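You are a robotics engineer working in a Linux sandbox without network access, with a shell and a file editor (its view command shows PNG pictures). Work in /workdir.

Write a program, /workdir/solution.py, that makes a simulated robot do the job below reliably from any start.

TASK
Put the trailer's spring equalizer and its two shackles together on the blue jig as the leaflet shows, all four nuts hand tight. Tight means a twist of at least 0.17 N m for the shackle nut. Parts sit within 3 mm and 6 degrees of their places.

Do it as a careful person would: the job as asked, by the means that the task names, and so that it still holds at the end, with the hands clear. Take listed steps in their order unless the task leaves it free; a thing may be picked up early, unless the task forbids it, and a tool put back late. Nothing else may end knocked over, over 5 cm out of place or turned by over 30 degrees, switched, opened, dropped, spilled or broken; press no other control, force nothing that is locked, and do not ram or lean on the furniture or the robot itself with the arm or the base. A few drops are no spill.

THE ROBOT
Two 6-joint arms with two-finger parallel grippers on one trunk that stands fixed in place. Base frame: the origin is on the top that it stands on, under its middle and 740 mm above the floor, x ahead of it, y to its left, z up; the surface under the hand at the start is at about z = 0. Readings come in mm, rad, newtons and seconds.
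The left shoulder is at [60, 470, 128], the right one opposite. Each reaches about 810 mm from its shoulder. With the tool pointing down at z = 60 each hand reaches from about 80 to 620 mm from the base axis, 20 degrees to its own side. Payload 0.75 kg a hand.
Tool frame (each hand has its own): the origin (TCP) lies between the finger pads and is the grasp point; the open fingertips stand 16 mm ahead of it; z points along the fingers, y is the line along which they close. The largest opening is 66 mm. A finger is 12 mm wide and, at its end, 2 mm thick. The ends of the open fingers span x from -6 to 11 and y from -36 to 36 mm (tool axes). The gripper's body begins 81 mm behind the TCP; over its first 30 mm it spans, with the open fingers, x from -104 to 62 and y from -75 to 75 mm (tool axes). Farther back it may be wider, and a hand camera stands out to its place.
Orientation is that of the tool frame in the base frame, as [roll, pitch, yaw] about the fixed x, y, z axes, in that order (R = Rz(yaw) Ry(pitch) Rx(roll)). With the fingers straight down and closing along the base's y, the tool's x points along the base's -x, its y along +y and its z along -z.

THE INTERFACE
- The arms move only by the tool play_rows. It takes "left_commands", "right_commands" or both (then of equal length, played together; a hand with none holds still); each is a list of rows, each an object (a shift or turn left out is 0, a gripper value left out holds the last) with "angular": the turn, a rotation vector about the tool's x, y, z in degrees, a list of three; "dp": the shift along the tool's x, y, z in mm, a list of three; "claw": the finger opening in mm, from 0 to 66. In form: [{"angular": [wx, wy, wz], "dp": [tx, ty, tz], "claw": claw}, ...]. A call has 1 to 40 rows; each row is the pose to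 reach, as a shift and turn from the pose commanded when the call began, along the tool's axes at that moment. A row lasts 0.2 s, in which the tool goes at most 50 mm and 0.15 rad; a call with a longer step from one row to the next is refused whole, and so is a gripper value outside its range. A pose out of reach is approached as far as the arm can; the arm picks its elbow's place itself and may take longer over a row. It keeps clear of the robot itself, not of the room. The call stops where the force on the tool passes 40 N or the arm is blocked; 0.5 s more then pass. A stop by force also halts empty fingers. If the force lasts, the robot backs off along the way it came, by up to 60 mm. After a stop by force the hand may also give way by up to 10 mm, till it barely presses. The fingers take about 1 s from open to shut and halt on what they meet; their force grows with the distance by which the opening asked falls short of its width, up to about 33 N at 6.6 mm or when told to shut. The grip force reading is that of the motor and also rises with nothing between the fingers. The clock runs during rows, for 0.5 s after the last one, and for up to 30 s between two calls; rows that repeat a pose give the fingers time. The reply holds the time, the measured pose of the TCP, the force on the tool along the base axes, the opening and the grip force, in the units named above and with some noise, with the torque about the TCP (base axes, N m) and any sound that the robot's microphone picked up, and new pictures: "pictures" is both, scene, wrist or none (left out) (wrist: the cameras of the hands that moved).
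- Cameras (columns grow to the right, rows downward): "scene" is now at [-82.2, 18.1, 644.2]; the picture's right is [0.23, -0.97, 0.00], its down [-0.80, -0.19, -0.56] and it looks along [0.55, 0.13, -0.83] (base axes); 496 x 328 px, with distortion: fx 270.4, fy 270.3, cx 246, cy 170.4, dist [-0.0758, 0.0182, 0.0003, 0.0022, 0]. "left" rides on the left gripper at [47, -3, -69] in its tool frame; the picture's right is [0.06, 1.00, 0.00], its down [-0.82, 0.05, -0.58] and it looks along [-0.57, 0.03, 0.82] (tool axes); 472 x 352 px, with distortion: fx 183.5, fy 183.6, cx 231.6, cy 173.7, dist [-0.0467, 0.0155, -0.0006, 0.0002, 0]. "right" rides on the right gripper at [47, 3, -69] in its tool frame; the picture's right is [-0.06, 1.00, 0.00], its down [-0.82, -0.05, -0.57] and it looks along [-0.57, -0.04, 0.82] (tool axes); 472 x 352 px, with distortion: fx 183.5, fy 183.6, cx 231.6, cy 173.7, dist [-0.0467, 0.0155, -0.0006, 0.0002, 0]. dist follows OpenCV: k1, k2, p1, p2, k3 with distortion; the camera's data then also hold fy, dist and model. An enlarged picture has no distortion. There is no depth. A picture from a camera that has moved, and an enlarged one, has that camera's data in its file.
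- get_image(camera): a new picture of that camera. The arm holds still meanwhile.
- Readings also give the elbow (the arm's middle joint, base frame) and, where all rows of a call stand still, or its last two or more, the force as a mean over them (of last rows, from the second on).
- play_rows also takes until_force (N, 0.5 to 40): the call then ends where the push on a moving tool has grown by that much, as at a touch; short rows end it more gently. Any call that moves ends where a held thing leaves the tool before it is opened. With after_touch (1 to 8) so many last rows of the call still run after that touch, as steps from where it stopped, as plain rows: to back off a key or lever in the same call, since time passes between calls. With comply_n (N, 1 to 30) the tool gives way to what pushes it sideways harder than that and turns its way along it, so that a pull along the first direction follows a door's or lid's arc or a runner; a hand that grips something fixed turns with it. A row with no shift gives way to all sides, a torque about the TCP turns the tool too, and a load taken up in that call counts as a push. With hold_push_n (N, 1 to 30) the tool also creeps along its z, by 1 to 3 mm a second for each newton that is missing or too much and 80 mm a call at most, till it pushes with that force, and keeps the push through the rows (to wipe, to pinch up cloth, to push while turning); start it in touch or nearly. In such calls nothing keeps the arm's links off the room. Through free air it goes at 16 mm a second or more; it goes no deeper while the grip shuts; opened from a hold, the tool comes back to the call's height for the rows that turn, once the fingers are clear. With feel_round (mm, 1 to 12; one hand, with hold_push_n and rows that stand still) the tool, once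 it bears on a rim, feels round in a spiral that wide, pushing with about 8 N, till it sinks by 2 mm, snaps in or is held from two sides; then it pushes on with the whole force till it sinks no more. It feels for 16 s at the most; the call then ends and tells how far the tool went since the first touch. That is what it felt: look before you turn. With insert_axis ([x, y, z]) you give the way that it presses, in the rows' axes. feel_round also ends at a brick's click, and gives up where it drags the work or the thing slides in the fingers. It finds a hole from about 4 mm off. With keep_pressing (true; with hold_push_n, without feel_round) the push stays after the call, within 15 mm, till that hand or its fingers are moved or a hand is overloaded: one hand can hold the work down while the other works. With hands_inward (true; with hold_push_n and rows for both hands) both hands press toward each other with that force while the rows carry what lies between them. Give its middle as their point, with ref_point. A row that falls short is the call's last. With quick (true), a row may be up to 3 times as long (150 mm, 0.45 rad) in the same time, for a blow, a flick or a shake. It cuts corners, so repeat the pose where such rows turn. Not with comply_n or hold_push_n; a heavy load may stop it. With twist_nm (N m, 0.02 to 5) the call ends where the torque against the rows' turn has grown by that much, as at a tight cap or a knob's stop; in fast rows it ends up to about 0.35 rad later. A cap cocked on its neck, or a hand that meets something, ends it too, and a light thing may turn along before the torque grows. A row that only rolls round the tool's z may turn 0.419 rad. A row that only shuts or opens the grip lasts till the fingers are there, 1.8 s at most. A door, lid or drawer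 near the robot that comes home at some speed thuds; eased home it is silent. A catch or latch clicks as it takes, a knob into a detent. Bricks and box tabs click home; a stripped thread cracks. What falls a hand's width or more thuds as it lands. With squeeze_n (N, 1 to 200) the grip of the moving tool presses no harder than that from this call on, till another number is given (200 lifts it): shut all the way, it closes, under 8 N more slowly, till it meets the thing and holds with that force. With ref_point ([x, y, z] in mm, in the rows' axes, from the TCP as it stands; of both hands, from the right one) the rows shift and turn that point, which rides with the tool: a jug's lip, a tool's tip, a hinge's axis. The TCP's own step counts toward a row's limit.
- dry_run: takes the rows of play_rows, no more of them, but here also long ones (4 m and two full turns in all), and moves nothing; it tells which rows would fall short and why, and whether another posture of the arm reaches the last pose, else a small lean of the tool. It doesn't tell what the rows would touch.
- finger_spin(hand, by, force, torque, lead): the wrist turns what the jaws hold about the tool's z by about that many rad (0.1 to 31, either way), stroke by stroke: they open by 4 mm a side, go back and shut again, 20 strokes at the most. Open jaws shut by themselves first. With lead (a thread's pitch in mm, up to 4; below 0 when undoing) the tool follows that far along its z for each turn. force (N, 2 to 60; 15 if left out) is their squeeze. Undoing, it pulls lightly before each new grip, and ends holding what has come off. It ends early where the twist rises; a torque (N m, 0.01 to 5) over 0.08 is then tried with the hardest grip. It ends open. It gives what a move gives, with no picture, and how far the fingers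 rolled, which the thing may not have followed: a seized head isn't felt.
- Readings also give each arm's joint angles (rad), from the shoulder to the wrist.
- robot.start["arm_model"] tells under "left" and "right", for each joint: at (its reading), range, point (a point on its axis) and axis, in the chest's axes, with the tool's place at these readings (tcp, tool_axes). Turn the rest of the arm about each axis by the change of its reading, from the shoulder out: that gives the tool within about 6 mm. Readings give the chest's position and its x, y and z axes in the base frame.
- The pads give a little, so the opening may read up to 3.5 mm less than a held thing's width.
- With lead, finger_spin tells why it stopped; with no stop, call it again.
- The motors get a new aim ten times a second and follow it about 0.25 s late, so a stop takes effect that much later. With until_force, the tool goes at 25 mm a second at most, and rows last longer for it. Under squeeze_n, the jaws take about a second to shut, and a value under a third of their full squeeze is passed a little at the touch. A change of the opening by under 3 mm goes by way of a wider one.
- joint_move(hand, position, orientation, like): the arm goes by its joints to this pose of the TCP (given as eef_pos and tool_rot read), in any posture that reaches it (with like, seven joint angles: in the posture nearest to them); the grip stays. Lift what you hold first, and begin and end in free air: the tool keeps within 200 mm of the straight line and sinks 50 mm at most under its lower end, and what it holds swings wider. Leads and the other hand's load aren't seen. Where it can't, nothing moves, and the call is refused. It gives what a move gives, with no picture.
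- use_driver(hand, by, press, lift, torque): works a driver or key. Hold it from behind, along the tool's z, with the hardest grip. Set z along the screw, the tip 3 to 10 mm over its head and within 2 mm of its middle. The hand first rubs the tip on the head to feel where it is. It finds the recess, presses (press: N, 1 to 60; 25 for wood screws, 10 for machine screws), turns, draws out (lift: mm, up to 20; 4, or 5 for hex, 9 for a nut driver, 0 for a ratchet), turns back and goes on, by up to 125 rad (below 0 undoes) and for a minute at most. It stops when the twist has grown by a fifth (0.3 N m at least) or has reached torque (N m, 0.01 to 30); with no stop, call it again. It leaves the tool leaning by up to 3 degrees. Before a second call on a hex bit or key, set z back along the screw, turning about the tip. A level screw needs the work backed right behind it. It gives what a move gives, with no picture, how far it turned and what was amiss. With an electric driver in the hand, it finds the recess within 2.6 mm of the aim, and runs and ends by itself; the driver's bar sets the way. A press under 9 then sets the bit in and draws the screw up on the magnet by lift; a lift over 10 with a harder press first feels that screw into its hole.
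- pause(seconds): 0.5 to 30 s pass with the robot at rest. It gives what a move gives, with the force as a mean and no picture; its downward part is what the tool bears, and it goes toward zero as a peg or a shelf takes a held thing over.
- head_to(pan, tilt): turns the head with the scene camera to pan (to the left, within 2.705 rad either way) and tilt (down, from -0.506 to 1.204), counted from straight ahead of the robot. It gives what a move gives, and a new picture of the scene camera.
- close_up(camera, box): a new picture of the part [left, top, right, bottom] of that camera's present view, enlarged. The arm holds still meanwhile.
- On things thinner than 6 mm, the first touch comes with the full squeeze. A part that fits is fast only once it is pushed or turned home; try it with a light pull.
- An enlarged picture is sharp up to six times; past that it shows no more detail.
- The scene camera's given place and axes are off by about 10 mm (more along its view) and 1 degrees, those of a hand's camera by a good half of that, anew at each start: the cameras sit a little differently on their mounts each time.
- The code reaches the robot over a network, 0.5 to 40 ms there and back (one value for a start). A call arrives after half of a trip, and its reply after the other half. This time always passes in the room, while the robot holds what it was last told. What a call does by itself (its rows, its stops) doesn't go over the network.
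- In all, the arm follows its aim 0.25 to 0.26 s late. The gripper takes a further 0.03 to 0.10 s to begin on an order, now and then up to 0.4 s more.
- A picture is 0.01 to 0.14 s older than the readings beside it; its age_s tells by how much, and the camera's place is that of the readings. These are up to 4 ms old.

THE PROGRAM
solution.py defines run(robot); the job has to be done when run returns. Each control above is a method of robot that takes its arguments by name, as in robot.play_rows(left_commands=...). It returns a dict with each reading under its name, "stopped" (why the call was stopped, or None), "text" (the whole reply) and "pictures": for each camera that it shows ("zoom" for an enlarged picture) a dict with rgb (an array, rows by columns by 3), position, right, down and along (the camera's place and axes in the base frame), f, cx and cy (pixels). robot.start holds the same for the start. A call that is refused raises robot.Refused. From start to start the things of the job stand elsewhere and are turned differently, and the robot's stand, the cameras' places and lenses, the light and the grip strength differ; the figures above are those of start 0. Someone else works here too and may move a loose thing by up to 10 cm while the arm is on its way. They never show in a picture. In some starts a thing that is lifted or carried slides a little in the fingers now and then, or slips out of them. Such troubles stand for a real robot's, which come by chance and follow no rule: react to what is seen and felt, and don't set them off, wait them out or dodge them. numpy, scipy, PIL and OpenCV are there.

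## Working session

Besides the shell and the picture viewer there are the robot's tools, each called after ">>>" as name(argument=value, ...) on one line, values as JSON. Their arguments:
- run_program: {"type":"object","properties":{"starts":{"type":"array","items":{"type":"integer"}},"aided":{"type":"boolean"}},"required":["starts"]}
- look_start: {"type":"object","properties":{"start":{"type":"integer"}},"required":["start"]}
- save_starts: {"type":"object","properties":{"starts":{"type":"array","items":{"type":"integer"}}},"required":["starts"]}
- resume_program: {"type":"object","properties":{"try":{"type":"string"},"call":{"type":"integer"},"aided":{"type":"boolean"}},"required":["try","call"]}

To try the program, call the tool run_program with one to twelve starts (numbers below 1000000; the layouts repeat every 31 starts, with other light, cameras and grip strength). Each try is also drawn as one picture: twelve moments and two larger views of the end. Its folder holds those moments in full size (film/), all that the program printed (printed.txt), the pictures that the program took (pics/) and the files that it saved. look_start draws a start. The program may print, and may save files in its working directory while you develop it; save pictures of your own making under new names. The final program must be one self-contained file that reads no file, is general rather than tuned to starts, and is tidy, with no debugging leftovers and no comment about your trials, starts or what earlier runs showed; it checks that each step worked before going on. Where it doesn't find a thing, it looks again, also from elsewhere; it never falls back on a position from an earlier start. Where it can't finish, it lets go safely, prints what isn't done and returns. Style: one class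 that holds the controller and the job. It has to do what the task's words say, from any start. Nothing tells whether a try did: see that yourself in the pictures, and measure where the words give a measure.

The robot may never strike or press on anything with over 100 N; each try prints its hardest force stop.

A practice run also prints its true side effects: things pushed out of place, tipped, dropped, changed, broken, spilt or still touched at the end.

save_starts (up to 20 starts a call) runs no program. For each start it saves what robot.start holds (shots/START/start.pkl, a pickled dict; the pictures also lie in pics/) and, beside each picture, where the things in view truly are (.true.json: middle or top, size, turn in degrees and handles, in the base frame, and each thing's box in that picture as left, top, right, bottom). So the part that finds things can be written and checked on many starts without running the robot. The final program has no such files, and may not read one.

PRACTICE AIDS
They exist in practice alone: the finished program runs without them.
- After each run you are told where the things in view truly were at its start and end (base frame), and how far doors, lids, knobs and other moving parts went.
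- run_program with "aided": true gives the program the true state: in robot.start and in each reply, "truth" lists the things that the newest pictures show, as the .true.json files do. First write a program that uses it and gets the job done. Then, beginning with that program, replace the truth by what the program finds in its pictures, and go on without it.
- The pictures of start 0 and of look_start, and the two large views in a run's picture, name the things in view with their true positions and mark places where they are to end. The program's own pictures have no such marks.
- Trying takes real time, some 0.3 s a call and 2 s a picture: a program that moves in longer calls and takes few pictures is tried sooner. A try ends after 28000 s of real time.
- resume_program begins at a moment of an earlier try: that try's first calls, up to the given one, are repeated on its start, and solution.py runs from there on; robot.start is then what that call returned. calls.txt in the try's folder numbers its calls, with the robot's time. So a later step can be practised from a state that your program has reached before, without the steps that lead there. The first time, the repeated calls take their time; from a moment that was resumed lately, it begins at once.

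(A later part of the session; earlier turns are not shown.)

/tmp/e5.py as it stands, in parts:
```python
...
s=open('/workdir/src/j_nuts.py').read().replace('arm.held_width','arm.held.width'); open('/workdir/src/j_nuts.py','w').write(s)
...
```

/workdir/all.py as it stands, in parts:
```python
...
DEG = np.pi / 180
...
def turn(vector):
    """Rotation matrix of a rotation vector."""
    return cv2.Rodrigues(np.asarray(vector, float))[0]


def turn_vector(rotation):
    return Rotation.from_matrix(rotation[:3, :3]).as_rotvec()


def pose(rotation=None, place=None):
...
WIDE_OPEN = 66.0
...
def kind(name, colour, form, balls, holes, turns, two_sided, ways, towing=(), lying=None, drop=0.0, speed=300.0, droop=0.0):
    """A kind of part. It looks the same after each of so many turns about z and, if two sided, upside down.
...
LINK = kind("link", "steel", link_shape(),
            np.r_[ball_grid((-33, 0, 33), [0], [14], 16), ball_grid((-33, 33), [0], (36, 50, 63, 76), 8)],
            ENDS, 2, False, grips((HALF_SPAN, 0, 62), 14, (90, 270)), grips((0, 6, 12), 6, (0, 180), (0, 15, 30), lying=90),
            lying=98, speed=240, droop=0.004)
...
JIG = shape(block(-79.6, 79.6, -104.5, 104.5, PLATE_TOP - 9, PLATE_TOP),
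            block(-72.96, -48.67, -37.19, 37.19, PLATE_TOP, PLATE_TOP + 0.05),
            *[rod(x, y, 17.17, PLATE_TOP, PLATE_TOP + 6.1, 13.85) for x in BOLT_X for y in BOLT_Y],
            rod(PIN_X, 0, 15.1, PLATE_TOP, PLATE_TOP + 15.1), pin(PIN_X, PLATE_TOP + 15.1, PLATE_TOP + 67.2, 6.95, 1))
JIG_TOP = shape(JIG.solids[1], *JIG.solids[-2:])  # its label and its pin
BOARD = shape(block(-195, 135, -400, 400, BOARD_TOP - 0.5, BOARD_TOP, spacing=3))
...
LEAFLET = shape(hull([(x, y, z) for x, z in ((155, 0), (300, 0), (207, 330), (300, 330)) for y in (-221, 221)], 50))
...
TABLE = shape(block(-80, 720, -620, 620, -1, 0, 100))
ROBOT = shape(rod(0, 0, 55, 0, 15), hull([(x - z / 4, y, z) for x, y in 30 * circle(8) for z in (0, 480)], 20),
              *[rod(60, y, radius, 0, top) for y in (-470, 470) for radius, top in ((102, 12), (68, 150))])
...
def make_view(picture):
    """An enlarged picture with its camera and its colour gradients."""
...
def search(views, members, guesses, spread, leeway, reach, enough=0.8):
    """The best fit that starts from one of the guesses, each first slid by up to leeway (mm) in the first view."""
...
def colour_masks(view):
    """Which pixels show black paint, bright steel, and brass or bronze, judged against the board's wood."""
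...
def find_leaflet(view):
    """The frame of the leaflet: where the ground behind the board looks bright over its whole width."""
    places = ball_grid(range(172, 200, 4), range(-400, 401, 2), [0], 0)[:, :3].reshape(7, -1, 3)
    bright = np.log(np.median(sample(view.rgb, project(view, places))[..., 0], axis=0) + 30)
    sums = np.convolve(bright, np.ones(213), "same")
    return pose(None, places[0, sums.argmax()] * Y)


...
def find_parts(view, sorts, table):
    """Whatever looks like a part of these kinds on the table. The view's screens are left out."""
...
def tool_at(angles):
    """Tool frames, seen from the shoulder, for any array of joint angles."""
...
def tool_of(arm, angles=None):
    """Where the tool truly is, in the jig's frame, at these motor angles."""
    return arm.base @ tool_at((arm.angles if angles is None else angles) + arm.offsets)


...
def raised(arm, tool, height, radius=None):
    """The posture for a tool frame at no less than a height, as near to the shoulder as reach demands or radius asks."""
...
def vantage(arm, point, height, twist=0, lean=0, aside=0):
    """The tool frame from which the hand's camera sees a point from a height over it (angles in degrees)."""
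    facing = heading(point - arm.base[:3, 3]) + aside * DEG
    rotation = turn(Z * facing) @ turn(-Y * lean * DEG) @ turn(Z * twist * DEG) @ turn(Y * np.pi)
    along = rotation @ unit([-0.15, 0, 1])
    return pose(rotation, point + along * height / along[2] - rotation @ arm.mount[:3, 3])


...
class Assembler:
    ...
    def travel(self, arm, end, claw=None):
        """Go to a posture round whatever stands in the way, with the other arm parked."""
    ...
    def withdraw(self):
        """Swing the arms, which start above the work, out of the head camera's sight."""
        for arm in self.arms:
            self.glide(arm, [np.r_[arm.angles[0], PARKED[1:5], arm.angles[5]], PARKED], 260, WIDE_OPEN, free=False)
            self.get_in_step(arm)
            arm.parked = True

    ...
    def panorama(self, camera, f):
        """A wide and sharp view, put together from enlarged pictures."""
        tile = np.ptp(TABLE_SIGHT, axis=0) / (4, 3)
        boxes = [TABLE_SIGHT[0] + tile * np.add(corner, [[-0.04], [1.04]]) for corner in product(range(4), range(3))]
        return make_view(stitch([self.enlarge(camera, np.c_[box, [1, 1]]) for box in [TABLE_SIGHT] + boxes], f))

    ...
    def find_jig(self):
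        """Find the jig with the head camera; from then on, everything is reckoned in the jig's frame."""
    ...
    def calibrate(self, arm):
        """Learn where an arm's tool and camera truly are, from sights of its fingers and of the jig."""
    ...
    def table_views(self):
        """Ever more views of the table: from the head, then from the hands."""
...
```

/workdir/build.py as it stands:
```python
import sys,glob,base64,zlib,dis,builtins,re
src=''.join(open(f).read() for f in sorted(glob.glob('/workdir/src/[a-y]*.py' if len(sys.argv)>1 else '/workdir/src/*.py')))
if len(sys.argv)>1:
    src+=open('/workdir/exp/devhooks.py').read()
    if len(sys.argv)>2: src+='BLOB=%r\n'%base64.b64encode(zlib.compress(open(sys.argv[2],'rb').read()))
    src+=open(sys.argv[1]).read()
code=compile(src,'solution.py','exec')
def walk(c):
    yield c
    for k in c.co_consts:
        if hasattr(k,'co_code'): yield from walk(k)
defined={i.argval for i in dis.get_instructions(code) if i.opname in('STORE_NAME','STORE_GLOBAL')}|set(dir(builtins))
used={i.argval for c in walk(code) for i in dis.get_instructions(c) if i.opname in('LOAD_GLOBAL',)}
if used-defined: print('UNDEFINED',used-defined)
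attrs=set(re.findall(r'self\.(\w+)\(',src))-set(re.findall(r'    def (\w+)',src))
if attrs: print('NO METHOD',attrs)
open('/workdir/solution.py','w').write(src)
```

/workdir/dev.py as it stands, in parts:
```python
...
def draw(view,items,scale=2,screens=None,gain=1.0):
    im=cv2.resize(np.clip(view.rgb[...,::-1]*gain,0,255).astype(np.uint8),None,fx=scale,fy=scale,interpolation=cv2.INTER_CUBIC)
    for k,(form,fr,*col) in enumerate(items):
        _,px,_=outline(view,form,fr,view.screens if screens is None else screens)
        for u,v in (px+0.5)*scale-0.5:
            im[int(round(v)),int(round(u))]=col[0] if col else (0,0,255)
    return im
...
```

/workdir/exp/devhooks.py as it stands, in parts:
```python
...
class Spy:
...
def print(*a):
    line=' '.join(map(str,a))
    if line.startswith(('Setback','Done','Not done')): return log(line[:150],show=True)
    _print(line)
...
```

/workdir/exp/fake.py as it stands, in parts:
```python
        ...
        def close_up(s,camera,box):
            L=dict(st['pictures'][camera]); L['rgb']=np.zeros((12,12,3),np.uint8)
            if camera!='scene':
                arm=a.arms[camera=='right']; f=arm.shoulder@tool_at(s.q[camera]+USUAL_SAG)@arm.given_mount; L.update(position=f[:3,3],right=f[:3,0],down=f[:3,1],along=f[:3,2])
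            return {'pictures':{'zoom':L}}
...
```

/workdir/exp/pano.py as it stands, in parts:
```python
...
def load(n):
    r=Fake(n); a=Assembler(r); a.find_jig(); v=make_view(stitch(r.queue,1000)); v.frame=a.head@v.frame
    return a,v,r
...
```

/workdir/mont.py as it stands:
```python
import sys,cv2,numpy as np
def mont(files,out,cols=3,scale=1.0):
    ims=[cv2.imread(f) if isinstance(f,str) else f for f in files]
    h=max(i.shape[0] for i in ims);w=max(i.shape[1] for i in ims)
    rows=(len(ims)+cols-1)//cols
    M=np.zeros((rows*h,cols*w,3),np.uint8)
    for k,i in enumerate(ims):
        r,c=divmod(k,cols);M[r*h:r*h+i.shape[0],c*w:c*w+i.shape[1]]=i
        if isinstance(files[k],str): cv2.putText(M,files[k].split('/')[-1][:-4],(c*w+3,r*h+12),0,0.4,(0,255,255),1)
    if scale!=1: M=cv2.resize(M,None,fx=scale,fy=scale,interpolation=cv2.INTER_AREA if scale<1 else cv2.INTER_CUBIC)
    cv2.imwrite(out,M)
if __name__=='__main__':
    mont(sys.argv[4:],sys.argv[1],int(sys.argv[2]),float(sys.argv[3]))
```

```bash
cd /workdir && cat exp/surv.py exp/masks.py; ls runs/023_start8/pics | head -8; ls runs/023_start8; cat exp/pano.py | head -30
```

```text
from pano import *
for s in map(int,sys.argv[1:]):
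    a,v,r=load(s); t0=time.time(); v.screens=[(JIG_TOP,np.eye(4),.5),(LEAFLET,find_leaflet(v),0),(ROBOT,a.base,0)]
    F=find_parts(v,KINDS,(TABLE,a.base)); out=[]; T=list(r.T); E=[]
    for p in F:
        m=apply(p.frame,p.kind.shape.middle); t=min([t for t in T if t['kind'] is p.kind],key=lambda t:norm(t['at']-m),default=None)
        tilt=np.arccos(abs(p.frame[2,2]).clip(0,1))/DEG
        if p.kind is NUT and p.merit>1.05 and tilt<3 and (t is None or norm(t['at']-m)>15): E.append((0,p.merit)); continue
        if t is None or norm(t['at']-m)>15: out.append('FALSE %s %.2f %.2f %s'%(p.kind.name,p.merit,p.score,(m+r.J).astype(int))); continue
        T=[x for x in T if x is not t]; tt=min(t['tilt'],180-t['tilt']); E.append((norm(m-t['at']),p.merit))
        if norm(m-t['at'])>4 or abs(tilt-tt)>6 or p.merit<.9: out.append('%s %.2f %.2f %s tilt %d/%d'%(p.kind.name,p.merit,p.score,(m-t['at']).round().astype(int),tilt,tt))
    print(s,find_leaflet(v)[1,3],'%.0fs'%(time.time()-t0),len(E),np.median(E,0),'; '.join(out),['MISS %s %s'%(t['kind'].name,t['centre']) for t in T])
    cv2.imwrite(f'pics/p{s}.png',draw(v,[(p.kind.shape,p.frame) for p in F],1,[],1.3))
from pano import *
fs=[]
for s,c in ((8,(361,436,12)),(13,(352,342,51)),(13,(494,245,31)),(0,(560,256,10)),(1,(555,-277,2)),(8,(148,-26,6))):
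    a,v,r=load(s); M=colour_masks(v); u,w=project(v,np.array(c)-r.J).astype(int); w=max(w,110); sl=np.s_[w-110:w+110,max(u-110,0):max(u-110,0)+220]
    im=cv2.imread(f'pics/p{s}.png')[sl]; m=(np.dstack([M['steel'],M['yellow'],M['black']])*255).astype(np.uint8)[sl]; fs.append(np.r_[im,m])
cv2.imwrite('pics/a.png',np.concatenate(fs,1))
000_left.json
000_left.png
000_right.json
000_right.png
000_scene.json
000_scene.png
007_scene.json
007_scene.png
calls.txt
film
film.png
fit
log.txt
pics
printed.txt
replies.pkl
solution.py
state
from dev import *
KIND={'link':LINK,'bushing':BUSHING,'equalizer':EQUALIZER,'strap':STRAP,'washer':WASHER,'nut':NUT}
STARTS=(0,1,3,4,5,6,8,13,14,15)
class Fake:
    def __init__(s,n):
        s.P,T,L=pickle.load(open(f'runs/021_start{n}/data.pkl','rb')); s.start=pickle.load(open(f'shots/{n}/start.pkl','rb')); s.queue=s.P[:2]+[s.P[0]]+s.P[-12:]; s.T=[]
        for t in T:
            if not any(norm(np.array(t['centre'])-o['centre'])<3 for o in s.T): s.T.append(t)
        s.J=np.array(max([t['centre'] for t in s.T if 'strap' in t['name']],key=lambda c:c[1]))*[1,1,0]+[-55,175,0]
        for t in s.T: t['at']=t['centre']-s.J; t['kind']=KIND[t['name'].split()[-1]]
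    def head_to(s,**k): return s.start
    def close_up(s,**k): return {'pictures':{'zoom':s.queue.pop(0)}}
def load(n):
    r=Fake(n); a=Assembler(r); a.find_jig(); v=make_view(stitch(r.queue,1000)); v.frame=a.head@v.frame
    return a,v,r
if __name__=='__main__':
  im=np.full((500,1100,3),255,np.uint8); col=dict(link=(255,0,0),strap=(255,200,0),bushing=(0,0,255),washer=(0,200,200),nut=(0,160,0),equalizer=(0,0,0),board=(150,180,220),mat=(170,220,170),plate=(255,0,255))
  for s in STARTS:
    a,v,r=load(s); L=np.log(v.rgb+8)
    def grid(x0,x1,y0,y1,z): return project(v,np.array([(x,y,z) for x in np.linspace(x0,x1,6) for y in np.linspace(y0,y1,14)]))
    ref=np.median(sample(L,grid(-185,125,-390,390,9)[None])[0],0); out=[('board',c) for c in sample(L,np.r_[grid(-185,125,-390,-120,9),grid(-185,125,120,390,9)][None])[0][::3]]+[('mat',c) for c in sample(L,grid(-280,-210,-250,250,0)[None])[0][::4]]+[('plate',c) for c in sample(L,grid(-40,30,-40,40,19)[None])[0][::20]]
    for t in r.T:
        k=t['kind']
        if t['tilt']>3: continue
        fr=pose(turn(Z*(t['yaw']+(90 if k is not NUT else 0))*DEG),t['at'])@pose(None,{'link':[0,0,-41.5],'equalizer':[-20,0,0]}.get(k.name,[0,0,0]))
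        fr,_=slide(v,k.shape,fr,6); px=project(v,apply(fr,box_corners(k.shape))); g=np.array(list(product(*np.linspace(px.min(0),px.max(0),16).T)))
        m=hidden(k.shape,apply(inv(fr),v.frame[:3,3]),apply(inv(fr),on_level(v,g,-5)),-.7); out.append((k.name,np.median(sample(L,g[m][None])[0],0)))
    for n,c in out:
        R,G,B=c-ref; sz=1 if n in('board','mat','plate') else 3
        cv2.circle(im,(int(300+(R-G)*350),int(250-(G-B)*220)),sz,col[n],1); cv2.circle(im,(int(950+(R+G+B)/3*220),int(250-(G-B)*220)),sz,col[n],1)
```

```bash
cd /workdir && cat > exp/t6.py <<'EOF'
from pano import *
a,v0,r=load(8)
im=cv2.imread('runs/023_start8/fit/003.jpg')[...,::-1]/1.2
v=make_view(dict(rgb=im,position=v0.frame[:3,3],right=v0.frame[:3,0],down=v0.frame[:3,1],along=v0.frame[:3,2],f=1000,cx=v0.centre[0]+.5,cy=v0.centre[1]+.5))
f=search([v],[(JIG,np.eye(4)),(BOARD,np.eye(4))],[np.eye(4)],(8,8,8,.02,.02,.02),20,6); v.frame=inv(f.frame)@v.frame
import dev
ex=dev.explain
def e2(view,sort,blob,ev):
    b=ex(view,sort,blob,ev); print(sort.name,np.argwhere(blob).mean(0)[::-1],blob.sum(),'%.2f'%b.merit,getattr(b,'score',None),b.frame[:3,3] if b.merit else ''); return b
dev.explain=e2
fs=[]
for w in (v0,v):
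    w.screens=[(JIG_TOP,np.eye(4),.5),(LEAFLET,find_leaflet(w),0),(ROBOT,a.base,0)]
    F=find_parts(w,[LINK],(TABLE,a.base)); M=colour_masks(w); sl=np.s_[380:580,190:430]
    fs.append(np.r_[draw(w,[(p.kind.shape,p.frame) for p in F],1,[],1.3)[sl],(np.dstack([M['steel'],M['yellow'],M['black']])*255).astype(np.uint8)[sl]]); print()
cv2.imwrite('pics/a.png',cv2.resize(np.concatenate(fs,1),None,fx=2,fy=2))
EOF
./py exp/t6.py
```

```text
link [612.83 418.88] 5565 1.02 0.7881798793665951 [-67.87 218.37   8.98]
link [1723.81  939.92] 5195 0.32 0.1429492239752256 [-419.21 -437.55   -0.02]
link [313.93 346.04] 4575 0.89 0.7615403097968652 [ -0.95 431.3   18.19]
link [1241.54  270.83] 4255 0.45 0.32067279196689424 [  83.82 -195.84   36.91]
link [1153.79  272.92] 4189 0.53 0.3999912957699493 [  48.26 -172.33   18.8 ]
link [524.56 223.59] 1597 0.00 None 

link [264.8  180.39] 98610 0.42 0.06989070076348744 [230.1  393.57  -0.1 ]
link [1410.91   83.66] 58465 0.45 0.10740264880751904 [ 224.83 -294.61   -0.14]
link [470.04 680.06] 25484 0.61 0.25717877327680677 [-263.73  287.26    0.05]
link [295.04 478.22] 4284 0.00 None 
link [987.05 243.99] 4324 0.00 None 
link [543.96 365.46] 3804 0.32 0.1852717879196439 [-23.09 236.64   8.98]
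link [1556.99  942.31] 3789 0.35 0.22971105502464917 [-426.19 -372.43   -0.02]
link [614.75 545.23] 3736 0.00 None 
link [ 33.12 924.78] 3481 0.38 0.25099262338015754 [-398.79  520.95    0.  ]
link [1232.36  396.3 ] 2214 0.00 None 
link [618.18 359.06] 1954 0.00 None 
link [1171.35  712.86] 2210 0.00 None 
link [956.8  938.14] 1607 0.00 None 
link [1740.95  905.21] 1286 0.00 None 
link [1733.97  965.27] 1039 0.00 None 
link [234.26 957.65] 888 0.00 None 
```

View /workdir/pics/a.png

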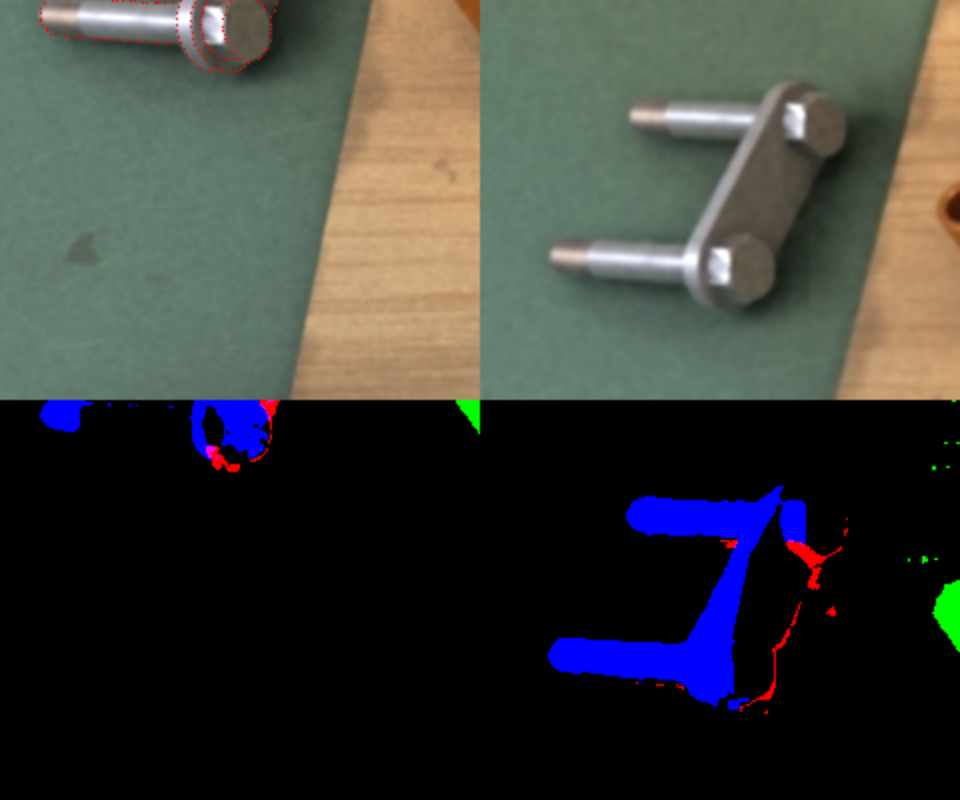

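```bash
cd /workdir && W=170 ./lg 023_start0 236 425 "PLAN|LOCATED|HELD|SEAT|Setback|slip_over|release|straight" | head -90
```

```text
 236 391.2 straight calls 1 -> l [13.2 263.4 48.4] w 52.00 F [11.1 -5.3 1.2] sag [-1 19 9 2 1 -1]
 243 397.7 HELD [14.1 253.0 71.0] tilt 1.00 in [-1.5 10.3 26.7] w 43.00 true [15 253 72] 179.0 0
 246 408.7 HELD [28.6 26.9 145.3] tilt 1.08 in [-1.4 10.3 26.6] w 42.80 true [29 26 146] -90.0 1
 250 413.0 HELD [28.5 2.0 111.6] tilt 1.01 in [-1.4 10.4 26.6] w 42.80 true [28 2 112] -90.0 1
 250 413.0 slip_over calls 3 -> True l [19.0 0.9 127.1] w 42.80 F [-16.8 17.1 -10.6] sag [-1 40 10 5 3 -1]
 251 414.2 straight calls 1 -> l [19.8 -0.6 114.2] w 42.80 F [18.7 -20.4 -1.1] sag [-1 44 11 6 2 -2]
 252 415.5 Setback: the left arm did not get there (stopped in row 4 (left hand): the force on the tool passed its limit at 40 N (the readings are from after the
 255 419.4 straight calls 1 -> l [22.7 -4.7 139.8] w 51.80 F [-0.7 0.5 -4.8] sag [-1 28 11 6 2 -2]
 255 419.4 release calls 2 -> l [22.7 -4.7 139.8] w 51.80 F [-0.7 0.5 -4.8] sag [-1 28 11 6 2 -2]
 256 420.7 straight calls 1 -> l [23.5 -7.2 168.1] w 51.80 F [7.3 -8.7 2.6] sag [-1 28 11 6 2 -2]
 259 425.2 SEAT equalizer True True [0.6 -1.1 -0.6] [1.8 0.5 0.6] true [30 -1 56] -90.0 0
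 274 431.1 PLAN strap right [55.8 -240.5 22.0] -> [-23.0 -73.0 81.0] tilt 0.00 cost 2.04
 276 439.3 LOCATED [53.9 -240.8 22.1] tilt 0.22 true [55 -240 22] -90.0 0
 278 442.4 straight calls 1 -> r [53.5 -241.2 25.4] w 54.00 F [1.8 1.4 -0.4] sag [1 21 10 -3 -4 6]
 284 448.5 HELD [53.8 -243.4 59.9] tilt 0.33 in [4.5 -0.1 11.0] w 30.80 true [55 -243 60] -90.0 0
 286 455.5 HELD [3.2 -74.8 126.1] tilt 0.45 in [3.9 -0.1 15.1] w 30.80 true [4 -74 126] -90.0 1
 291 461.0 HELD [-22.9 -73.5 100.8] tilt 0.53 in [3.9 -0.1 15.2] w 30.80 true [-22 -73 100] -90.0 1
 291 461.0 slip_over calls 3 -> True r [-22.5 -73.3 104.0] w 30.80 F [-0.6 0.5 2.2] sag [1 27 12 -4 -5 3]
 292 462.7 straight calls 1 -> r [-22.6 -73.4 90.3] w 30.80 F [-7.5 -10.3 -5.2] sag [1 27 12 -4 -5 3]
 294 465.4 straight calls 1 -> r [-21.7 -74.2 122.1] w 42.80 F [10.5 13.7 3.5] sag [1 27 12 -4 -5 3]
 294 465.4 release calls 2 -> r [-21.7 -74.2 122.1] w 42.80 F [10.5 13.7 3.5] sag [1 27 12 -4 -5 3]
 296 467.3 SEAT strap True False [0.1 -0.8 5.5] [0.2 3.9 0.3] true [-22 -73 87] -90.0 0
 298 470.0 SEAT strap True False [0.2 -0.9 5.8] [0.3 4.2 1.3] true [-22 -73 87] -90.0 0
 298 470.0 PLAN strap right [-22.8 -73.9 86.8] -> [-23.0 -73.0 81.0] tilt 0.00 cost 1.94
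 300 472.5 LOCATED [-22.9 -73.9 87.3] tilt 0.97 true [-22 -73 87] -90.0 0
 302 475.5 straight calls 1 -> r [-22.1 -73.5 93.2] w 53.80 F [-8.7 -10.1 -4.3] sag [0 28 10 -5 -3 3]
 309 482.5 straight calls 1 -> r [-21.8 -73.1 90.0] w 30.80 F [10.0 11.1 6.9] sag [0 28 10 -5 -4 3]
 311 485.2 straight calls 1 -> r [-22.2 -73.3 120.1] w 42.80 F [-0.3 -0.2 -2.5] sag [0 28 10 -5 -4 3]
 311 485.2 release calls 2 -> r [-22.2 -73.3 120.1] w 42.80 F [-0.3 -0.2 -2.5] sag [0 28 10 -5 -4 3]
 313 487.1 SEAT strap True False [0.3 -0.5 6.4] [0.1 4.8 0.2] true [-22 -73 87] -90.0 0
 315 489.8 SEAT strap True False [0.5 -0.6 6.1] [0.3 4.5 0.8] true [-22 -73 87] -90.0 0
 315 489.8 PLAN strap right [-22.5 -73.6 87.1] -> [-23.0 -73.0 81.0] tilt 0.00 cost 1.95
 317 492.3 LOCATED [-22.7 -73.5 87.4] tilt 0.63 true [-22 -73 87] -90.0 0
 320 497.4 straight calls 1 -> r [-22.8 -72.6 94.4] w 53.80 F [-0.2 0.1 -1.7] sag [1 30 7 -6 -2 5]
 324 501.8 straight calls 1 -> r [-22.6 -73.2 86.3] w 30.80 F [3.8 5.0 3.4] sag [1 30 7 -6 -2 5]
 326 504.6 straight calls 1 -> r [-21.5 -72.2 121.0] w 42.80 F [-0.1 0.3 -2.7] sag [1 30 7 -6 -2 5]
 326 504.6 release calls 2 -> r [-21.5 -72.2 121.0] w 42.80 F [-0.1 0.3 -2.7] sag [1 30 7 -6 -2 5]
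 328 506.5 SEAT strap True False [0.2 -0.9 6.2] [0.3 4.5 0.4] true [-22 -73 87] -91.0 0
 330 509.2 SEAT strap True False [0.4 -0.7 5.9] [0.2 4.3 1.0] true [-22 -73 87] -91.0 0
 330 509.2 PLAN strap right [-22.6 -73.7 86.9] -> [-23.0 -73.0 81.0] tilt 0.00 cost 1.96
 332 511.7 LOCATED [-22.7 -73.7 87.3] tilt 0.83 true [-22 -73 87] -91.0 0
 334 514.9 straight calls 1 -> r [-23.5 -74.6 91.2] w 53.80 F [-3.8 -4.5 -3.5] sag [1 29 10 -7 -3 3]
 341 521.7 straight calls 1 -> r [-22.3 -73.7 89.0] w 30.80 F [5.0 6.7 1.7] sag [1 29 10 -7 -2 4]
 343 524.4 straight calls 1 -> r [-21.3 -72.3 124.6] w 42.80 F [-7.0 -9.8 -5.6] sag [1 29 10 -7 -2 4]
 343 524.4 release calls 2 -> r [-21.3 -72.3 124.6] w 42.80 F [-7.0 -9.8 -5.6] sag [1 29 10 -7 -2 4]
 345 526.4 SEAT strap True True [-0.1 -0.3 0.6] [0.4 -1.0 0.6] true [-23 -73 81] -90.0 0
 345 526.4 PLAN strap right [55.8 -175.4 22.0] -> [-170.0 25.0 12.0] stopover tilt 0.00 cost 14.27
 347 530.4 LOCATED [54.4 -175.6 22.5] tilt 0.18 true [55 -175 22] -90.0 0
 349 534.5 straight calls 1 -> r [54.9 -175.7 30.0] w 53.80 F [-10.0 -6.5 -2.5] sag [1 19 13 -7 -5 4]
 354 539.2 HELD [54.9 -175.6 58.0] tilt 0.07 in [4.2 -0.1 12.6] w 30.80 true [56 -175 58] -90.0 0
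 356 547.0 HELD [-168.9 25.2 39.7] tilt 0.51 in [4.2 -0.1 12.6] w 30.80 true [-169 25 39] 0.0 1
 362 555.9 straight calls 1 -> r [-167.6 27.8 121.6] w 42.80 F [2.1 11.2 2.2] sag [0 33 9 -7 -3 5]
 362 555.9 release calls 2 -> r [-167.6 27.8 121.6] w 42.80 F [2.1 11.2 2.2] sag [0 33 9 -7 -3 5]
 362 555.9 PLAN strap left [-170.0 25.0 12.0] -> [-23.0 73.0 81.0] tilt 0.00 cost 7.00
 365 567.1 Setback: the strap is not where it was.
 367 570.3 straight calls 1 -> l [-168.2 8.7 62.6] w 65.90 F [2.7 -10.8 1.1] sag [0 22 9 1 1 1]
 382 576.3 PLAN strap left [-133.7 -9.7 12.0] -> [-23.0 73.0 81.0] tilt 0.00 cost 6.95
 384 586.0 LOCATED [-133.8 -10.9 12.5] tilt 0.21 true [-134 -10 12] 4.0 0
 386 589.0 straight calls 1 -> l [-133.1 -12.5 16.1] w 53.80 F [-3.1 8.4 -1.5] sag [0 25 6 0 4 0]
 393 595.4 HELD [-132.9 -11.9 47.9] tilt 0.12 in [5.6 -0.1 13.0] w 30.80 true [-133 -11 48] 4.0 0
 395 603.0 HELD [2.6 74.3 132.5] tilt 0.18 in [5.6 -0.1 12.9] w 30.80 true [2 74 132] 90.0 0
 401 609.3 HELD [-23.3 72.4 99.4] tilt 0.81 in [5.6 -0.1 13.0] w 30.80 true [-24 72 99] 90.0 0
 401 609.3 slip_over calls 4 -> True l [-21.3 72.5 100.4] w 30.80 F [-4.1 5.3 1.0] sag [0 30 8 0 1 1]
 402 610.8 straight calls 1 -> l [-21.4 72.4 88.1] w 30.80 F [-0.7 -0.4 -1.2] sag [0 30 8 0 1 1]
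 404 613.5 straight calls 1 -> l [-21.4 72.7 125.5] w 42.80 F [0.7 -0.9 -1.6] sag [0 30 8 0 1 1]
 404 613.5 release calls 2 -> l [-21.4 72.7 125.5] w 42.80 F [0.7 -0.9 -1.6] sag [0 30 8 0 1 1]
 406 615.2 SEAT strap True False [-0.0 -0.4 6.0] [0.8 5.7 0.3] true [-23 72 87] 90.0 0
 408 617.7 SEAT strap True False [-0.1 -0.6 6.1] [0.9 5.7 0.3] true [-23 72 87] 90.0 0
 408 617.7 PLAN strap left [-23.1 72.4 87.1] -> [-23.0 73.0 81.0] tilt 0.00 cost 1.89
 410 620.2 LOCATED [-23.0 72.5 87.1] tilt 0.52 true [-23 72 87] 90.0 0
 413 625.1 straight calls 1 -> l [-21.6 72.6 89.5] w 53.80 F [8.0 -10.8 2.4] sag [0 27 8 -1 -2 2]
 420 631.4 straight calls 1 -> l [-23.9 73.7 85.8] w 30.80 F [-4.0 6.4 1.2] sag [0 27 8 -2 -1 3]
 422 634.1 straight calls 1 -> l [-22.8 75.2 122.8] w 42.80 F [7.3 -8.8 2.1] sag [0 27 8 -2 -1 3]
 422 634.1 release calls 2 -> l [-22.8 75.2 122.8] w 42.80 F [7.3 -8.8 2.1] sag [0 27 8 -2 -1 3]
 424 635.8 SEAT strap True True [-0.9 -0.0 -0.0] [0.2 -0.4 0.7] true [-24 73 81] 89.0 0
 424 635.8 PLAN washer right [-54.2 -275.7 18.5] -> [-56.0 73.0 85.5] tilt 30.00 cost 8.27
```

```bash
cd /workdir && W=230 ./lg 023_start10 440 500 "PLAN|LOCATED|HELD|SEAT|Setback|fit#|parts#" | head -20;  W=330 ./lg 023_start10 685 720 "PLAN|LOCATED|HELD|SEAT|Setback|!|travel" | head -20; W=230 ./lg 023_start10 720 860 "PLAN|LOCATED"
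```

```text
 440 706.4 fit#120 measure<sight_seat 0.68 118 [-0.1 0.0 -0.1 0.1 -0.1 0.1]
 444 712.4 fit#121 measure_held<w 0.71 88 [-0.1 0.2 0.2 0.6 -0.0 -0.0]
 444 712.4 HELD [-56.6 -73.2 96.5] tilt 0.94 in [2.9 0.3 11.8] w 27.80 true [-57 -73 98] -58.0 1
 449 718.0 fit#122 measure<check_seat 0.80 71 [0.1 -0.0 -1.2 0.0 0.0 0.0]
 449 718.0 SEAT washer True True [-0.7 -0.4 -0.0] [0.1 -1.2 0.0] true [-57 -73 86] -58.0 0
 449 718.0 PLAN nut right [-168.8 45.0 15.0] -> [10.0 73.0 93.0] tilt 0.00 cost 7.89
 451 723.2 fit#123 measure<locate 0.18 202 [-14.1 -3.9 -1.3 0.1 0.2 1.8]
 451 723.2 fit#124 measure<locate 0.25 197 [-13.8 -3.6 -3.2 -3.2 6.8 21.0]
 451 723.2 Setback: the nut is not where it was.
 468 732.3 fit#125 table_views<survey 0.81 1321 [0.2 -0.0 -0.6 -0.0 -0.1 0.0]
 468 732.3 parts#126 nu 1.18 [-208 -237 6] 0; nu 1.16 [-126 113 15] 0; nu 1.11 [-8 -363 15] 0; nu 1.09 [110 -318 15] 0
 468 732.3 PLAN nut right [109.8 -317.9 15.0] -> [10.0 73.0 93.0] tilt 0.00 cost 8.41
 470 739.2 fit#127 measure<locate 0.69 191 [-0.7 1.2 1.1 0.2 -0.1 -3.1]
 470 739.2 LOCATED [109.0 -316.7 16.1] tilt 0.21 true [109 -317 15] 172.0 0
 479 750.1 fit#128 measure_held<w 0.73 150 [0.3 0.1 -1.5 0.0 -0.4 0.0]
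 479 750.1 HELD [109.2 -315.3 57.2] tilt 0.79 in [1.0 0.1 11.5] w 20.90 true [110 -316 56] 172.0 1
 481 756.6 fit#129 measure_held<w 0.77 150 [-0.0 -0.0 -0.2 -0.0 -0.1 0.1]
 481 756.6 HELD [-14.7 74.4 134.0] tilt 0.56 in [0.9 0.1 11.3] w 20.90 true [-15 74 133] 0.0 0
 482 756.6 fit#130 sight_seat<put_on 0.92 189 [0.1 0.8 0.9 0.1 -0.1 0.1]
 483 756.6 fit#131 measure<sight_seat 0.74 120 [0.1 0.4 0.3 -0.1 0.1 0.1]
 687 1088.1 HELD [-57.3 -72.7 93.8] tilt 0.48 in [0.6 0.2 15.7] w 21.20 true [9 73 93] -23.0 0
 691 1092.7 SEAT nut True True [-1.0 0.5 1.7] [0.9 0.2 0.4] true [9 73 93] -23.0 0
 691 1092.7 PLAN nut right [-207.9 -236.5 6.0] -> [-56.0 73.0 93.0] tilt 0.00 cost 11.66
 693 1102.0 travel calls 2 -> r [-190.6 -244.7 88.6] w 66.10 F [1.5 2.2 0.3] sag [-12 3 6 -1 -3 -44]
 694 1102.0 LOCATED [-207.7 -236.8 5.3] tilt 0.06 true [-208 -236 6] -28.0 0
 695 1104.7 ! play_rows None ["right hand out of reach, approached as far as the arm can: row 9 (row 9: the arm would meet the robot's body; short by 10.0 mm and 0.0 rad)"]
 695 1104.7 Setback: the right arm did not get there (out of reach).
 699 1113.3 travel calls 1 -> r [-25.9 -382.3 264.1] w 29.90 F [2.4 -0.1 0.0] sag [-9 15 5 -1 -1 -23]
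 713 1114.4 PLAN nut right [-207.7 -236.7 6.0] -> [-56.0 73.0 93.0] tilt 0.00 cost 13.15
 714 1126.9 travel calls 1 -> r [-198.6 -241.7 87.3] w 66.10 F [2.4 1.8 3.8] sag [-7 10 5 1 1 -14]
 715 1126.9 LOCATED [-207.8 -237.0 5.6] tilt 0.19 true [-208 -236 6] -28.0 0
 716 1129.4 ! play_rows None ["right hand out of reach, approached as far as the arm can: row 8 (row 8: the arm would meet the robot's body; short by 8.0 mm and 0.0 rad)"]
 716 1129.4 Setback: the right arm did not get there (out of reach).
 720 1137.8 travel calls 1 -> r [-26.7 -383.7 264.0] w 29.90 F [1.3 -1.0 -3.1] sag [-5 16 5 1 0 -8]
 734 1138.8 PLAN nut right [-207.7 -236.7 6.0] -> [-56.0 73.0 93.0] tilt 0.00 cost 15.66
 736 1148.4 LOCATED [-207.6 -237.0 5.5] tilt 0.14 true [-208 -236 6] -28.0 0
 755 1160.7 PLAN nut right [-207.6 -236.7 6.0] -> [-150.0 50.0 15.0] stopover tilt 0.00 cost 17.72
 757 1171.4 LOCATED [-207.9 -236.9 5.3] tilt 0.17 true [-208 -236 6] -28.0 0
 776 1183.7 PLAN nut right [-207.7 -236.7 6.0] -> [-150.0 50.0 15.0] stopover tilt 0.00 cost 17.92
 778 1194.7 LOCATED [-207.1 -236.9 5.3] tilt 0.26 true [-208 -236 6] -28.0 0
 797 1207.2 PLAN nut right [-207.7 -236.6 6.0] -> [-150.0 50.0 15.0] stopover tilt 0.00 cost 18.17
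 799 1217.1 LOCATED [-207.8 -236.9 5.5] tilt 0.21 true [-208 -236 6] -28.0 0
 818 1229.4 PLAN nut right [-207.7 -236.7 6.0] -> [-150.0 50.0 15.0] stopover tilt 0.00 cost 18.29
 820 1239.9 LOCATED [-207.4 -236.8 5.3] tilt 0.22 true [-208 -236 6] -28.0 0
 839 1252.4 PLAN nut right [-207.6 -236.7 6.0] -> [-110.0 225.0 15.0] stopover tilt 38.00 cost 18.27
 841 1263.9 LOCATED [-208.6 -236.9 6.2] tilt 0.07 true [-208 -236 6] -28.0 0
 858 1290.2 PLAN nut left [-110.0 225.0 15.0] -> [-56.0 73.0 93.0] tilt 0.00 cost 6.18
```

```bash
cd /workdir && W=175 ./lg 023_start6 672 790 "PLAN|LOCATED|HELD|SEAT|Setback|slip_over|regrip|roll|twist|lower" | sed -E 's/ true .*//' | head -90
```

```text
 673 1066.8 lower calls 1 -> r [14.2 71.5 103.3] w 21.10 F [-17.0 -20.6 -5.4] sag [0 23 5 1 1 -1]
 674 1066.8 HELD [11.5 71.3 103.2] tilt 0.67 in [0.6 -0.3 11.9] w 21.10
 674 1066.8 slip_over calls 6 -> True r [14.4 71.0 103.2] w 21.10 F [-17.0 -20.6 -5.4] sag [0 23 5 1 1 -1]
 676 1068.5 lower calls 2 -> r [14.3 71.7 103.1] w 21.10 F [12.0 15.8 18.9] sag [0 23 5 1 1 -1]
 677 1072.0 roll 5.04 False q6 2.84 M 0.04 w 21.20
 678 1072.0 HELD [11.3 71.7 102.1] tilt 0.54 in [0.6 -0.2 10.6] w 21.20
 686 1085.4 regrip calls 7 -> r [14.2 72.4 108.8] w 21.10 F [-16.4 -20.2 -7.8] sag [0 26 9 1 -2 -2]
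 687 1089.3 roll 5.24 False q6 2.84 M 0.06 w 21.10
 688 1089.3 HELD [11.7 71.9 101.2] tilt 0.39 in [0.7 -0.3 18.4] w 21.10
 693 1098.1 regrip calls 4 -> r [13.9 72.6 104.6] w 21.10 F [16.5 20.6 9.2] sag [0 29 10 1 -1 0]
 694 1101.4 roll 5.25 False q6 2.84 M 0.04 w 21.10
 695 1101.4 HELD [11.4 71.7 100.2] tilt 0.38 in [1.0 -0.3 15.4] w 21.10
 702 1113.1 regrip calls 6 -> r [14.9 72.6 103.0] w 21.10 F [14.4 18.5 10.1] sag [0 30 0 1 7 0]
 703 1116.8 roll 5.25 False q6 2.83 M 0.07 w 21.10
 704 1116.8 HELD [11.6 71.9 98.8] tilt 0.34 in [0.0 -0.3 15.5] w 21.10
 709 1126.1 Setback: the fingers did not get the flats of a nut.
 714 1133.3 SEAT nut True False [1.2 -2.4 5.3] [0.8 2.6 0.2]
 721 1144.3 regrip calls 5 -> r [11.9 71.9 99.2] w 21.10 F [9.6 11.5 1.4] sag [-1 24 10 0 -3 0]
 722 1148.4 roll 5.23 False q6 2.84 M 0.04 w 21.10
 723 1148.4 HELD [11.1 72.1 97.7] tilt 0.22 in [2.7 -0.2 12.4] w 21.10
 728 1157.5 regrip calls 4 -> r [13.2 72.4 102.0] w 21.10 F [-17.6 -20.7 -6.0] sag [-1 28 10 0 -3 -1]
 729 1160.8 roll 5.25 False q6 2.84 M 0.02 w 21.10
 730 1160.8 HELD [11.1 72.0 96.6] tilt 0.51 in [1.1 -0.3 16.4] w 21.10
 734 1168.4 regrip calls 3 -> r [13.7 72.6 100.1] w 21.10 F [-17.7 -21.9 -8.1] sag [-1 33 6 0 1 -1]
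 735 1171.7 roll 5.25 False q6 2.83 M 0.01 w 21.10
 736 1171.7 HELD [11.2 71.8 95.9] tilt 0.58 in [1.0 -0.2 15.0] w 21.10
 743 1183.5 regrip calls 6 -> r [14.0 72.6 102.4] w 21.10 F [-16.8 -20.9 -3.6] sag [-1 27 7 0 1 1]
 744 1185.2 roll 5.25 True q6 -0.82 M -0.25 w 21.40
 746 1187.0 Setback: the right arm did not get there (stopped in row 1 (right hand): the force on the tool passed its limit at 40 N (the readings are from after t
 753 1195.4 SEAT nut True False [0.2 -2.5 2.0] [1.5 -0.7 0.8]
 758 1203.7 regrip calls 3 -> r [10.4 71.6 93.4] w 21.10 F [-4.9 -5.3 0.5] sag [0 16 16 -1 -9 1]
 759 1204.5 roll 5.75 True q6 -2.84 M -0.41 w 21.20
 761 1206.2 Setback: the right arm did not get there (stopped in row 1 (right hand): the force on the tool passed its limit at 40 N (the readings are from after t
 768 1216.3 SEAT nut True False [0.1 -2.6 2.5] [1.7 -0.2 0.3]
 776 1228.4 regrip calls 6 -> r [11.8 72.5 100.1] w 21.10 F [-8.1 -10.4 -0.3] sag [0 20 20 -1 -8 1]
 777 1229.2 roll 5.68 True q6 -2.79 M -0.05 w 21.20
 779 1230.7 roll 0.05 False q6 -2.79 M 0.50 w 21.20
 780 1231.4 roll 0.05 False q6 -2.74 M 0.63 w 21.40
 780 1231.4 twist calls 3 -> True r [13.3 72.5 102.4] w 21.40 F [-1.7 -4.5 -12.2] sag [0 20 20 -1 -8 1]
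 781 1231.4 HELD [11.7 71.0 97.2] tilt 0.89 in [1.5 -0.3 17.5] w 21.40
 785 1238.0 SEAT nut True True [0.9 -1.9 2.8] [0.7 0.2 0.6]
```

```bash
cd /workdir && for r in 023_start0 023_start6 023_start10; do echo $r; grep -h " SEAT" runs/$r/log.txt | sed -E 's/[][]/ /g' | awk '{printf "%s %s/%s; ", substr($4,1,2), $9, $11}'; echo; grep -h "slip_over" runs/$r/log.txt | awk '{printf "%s ", $5}'; echo;  done
```

```text
023_start0
li 0.1/0.3; li 0.9/0.8; bu -0.5/-1.0; bu -0.1/-1.3; bu -0.0/-1.8; bu -0.4/-0.7; bu -0.4/-0.7; eq -0.6/0.5; st 5.5/3.9; st 5.8/4.2; st 6.4/4.8; st 6.1/4.5; st 6.2/4.5; st 5.9/4.3; st 0.6/-1.0; st 6.0/5.7; st 6.1/5.7; st -0.0/-0.4; wa 0.4/-0.8; wa -0.0/-1.3; wa 0.3/-1.2; wa -0.3/-1.3; nu 1.8/0.2; nu 1.3/-0.1; nu 2.0/0.6; nu 2.4/1.2; 
5 4 3 6 5 7 3 3 3 4 4 4 5 3 3 4 5 5 
023_start6
li 1.4/0.2; li 0.3/1.5; bu 0.8/-1.3; bu -0.5/-1.7; bu -0.9/-2.1; bu -1.0/0.2; bu -0.7/-1.7; eq 0.0/-0.4; st 1.7/0.5; st 0.4/-1.0; wa -0.0/-1.5; wa 0.9/-0.5; wa 1.4/-0.2; wa 1.0/-1.1; nu 2.4/1.0; nu 1.3/-0.3; nu 2.0/-0.4; nu 5.3/2.6; nu 2.0/-0.7; nu 2.5/-0.2; nu 2.8/0.2; 
3 4 5 5 5 4 3 3 4 5 4 3 5 4 7 4 4 4 6 
023_start10
li 0.3/0.2; li 0.4/0.5; bu -0.1/-1.0; bu 0.0/-1.0; bu -0.5/-0.9; bu -0.5/-1.4; bu -0.3/-0.1; eq -0.1/1.3; st 0.9/-0.4; st 0.5/-0.6; wa 0.5/-0.6; wa -0.2/-1.1; wa 0.3/-1.2; wa -0.0/-1.2; nu 2.1/0.8; nu 1.5/-0.2; nu 1.7/0.2; nu 1.4/-0.0; 
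5 4 4 4 8 13 5 3 6 5 3 4 3 3 4 4 3 3 4 
```

```bash
cd /workdir && cat > exp/collect.py <<'EOF'
def run(robot):
    robot=Spy(robot); a=Assembler(robot); a.withdraw(); a.find_jig(); out=[]; global stitch
    raw=[]; _st=stitch
    def stitch(p,f): raw.append(_st(p,f)); return raw[-1]
    def save(view):
        out.append(dict(png=cv2.imencode('.png',raw[-1]['rgb'])[1],f=view.f,centre=view.centre,frame=view.frame))
    T=[]
    for view in a.table_views():
        save(view); T+=robot.get_image(camera='scene')['truth']
        if len(out)==1:
            for b in ([0,0,248,164],[248,0,496,164],[0,164,248,328],[248,164,496,328]): T+=robot.close_up(camera='scene',box=b)['truth']
            lying=any('link' in t['name'] and t['tilt']>45 for t in T)
            if not lying: break
    if lying:
        a.calibrate(a.arms[0]); arm=a.arms[0]
        for x in (0,-240):
            a.travel(arm, raised(arm, vantage(arm, np.array([x, arm.base[1, 3] / 2, 0]), 330), 260), WIDE_OPEN)
            view = a.panorama(arm.name, 600); view.frame = tool_of(arm) @ arm.mount; save(view); out[-1]['tool']=tool_of(arm)
    pickle.dump((out,T,a.base),open('data.pkl','wb'))
    if abs(inv(a.base)[1,3]+85)<20 and abs(inv(a.base)[0,3]-355)<20 and not any('equal' in t['name'] and norm(np.array(t['centre'][:2])-[451,143])<9 for t in T):
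        arm=a.arms[1]; res=[]
        for c,hd,rr in (((60,-470),60,range(250,100,-10)),((60,-470),10,range(250,100,-10)),((0,0),-80,range(190,40,-10)),((0,0),0,range(190,40,-10)),((0,0),50,range(240,90,-10))):
            for z,sl,yaw in product((18,70),(0,30),range(0,360,45)):
                d=np.array([np.cos(hd*DEG),np.sin(hd*DEG),0]); R=turn(Z*(hd+yaw)*DEG)@turn(Y*(np.pi+sl*DEG))
                F=np.array([pose(R,np.r_[c,z]+d*r) for r in rr])
                steps=inv(arm.shoulder@tool_at(arm.aim))@F
                try: t=robot.r.dry_run(right_commands=[{"dp":s[:3,3].tolist(),"angular":(turn_vector(s)/DEG).tolist(),'claw':44} for s in steps])['text']
                except Exception as e: t='EXC '+str(e)
                res.append((c,hd,z,sl,yaw,F,t))
        pickle.dump(res,open('dry.pkl','wb')); print(res[0][-1][:600])
EOF
python3 build.py exp/collect.py
```

```text
(no output)
```

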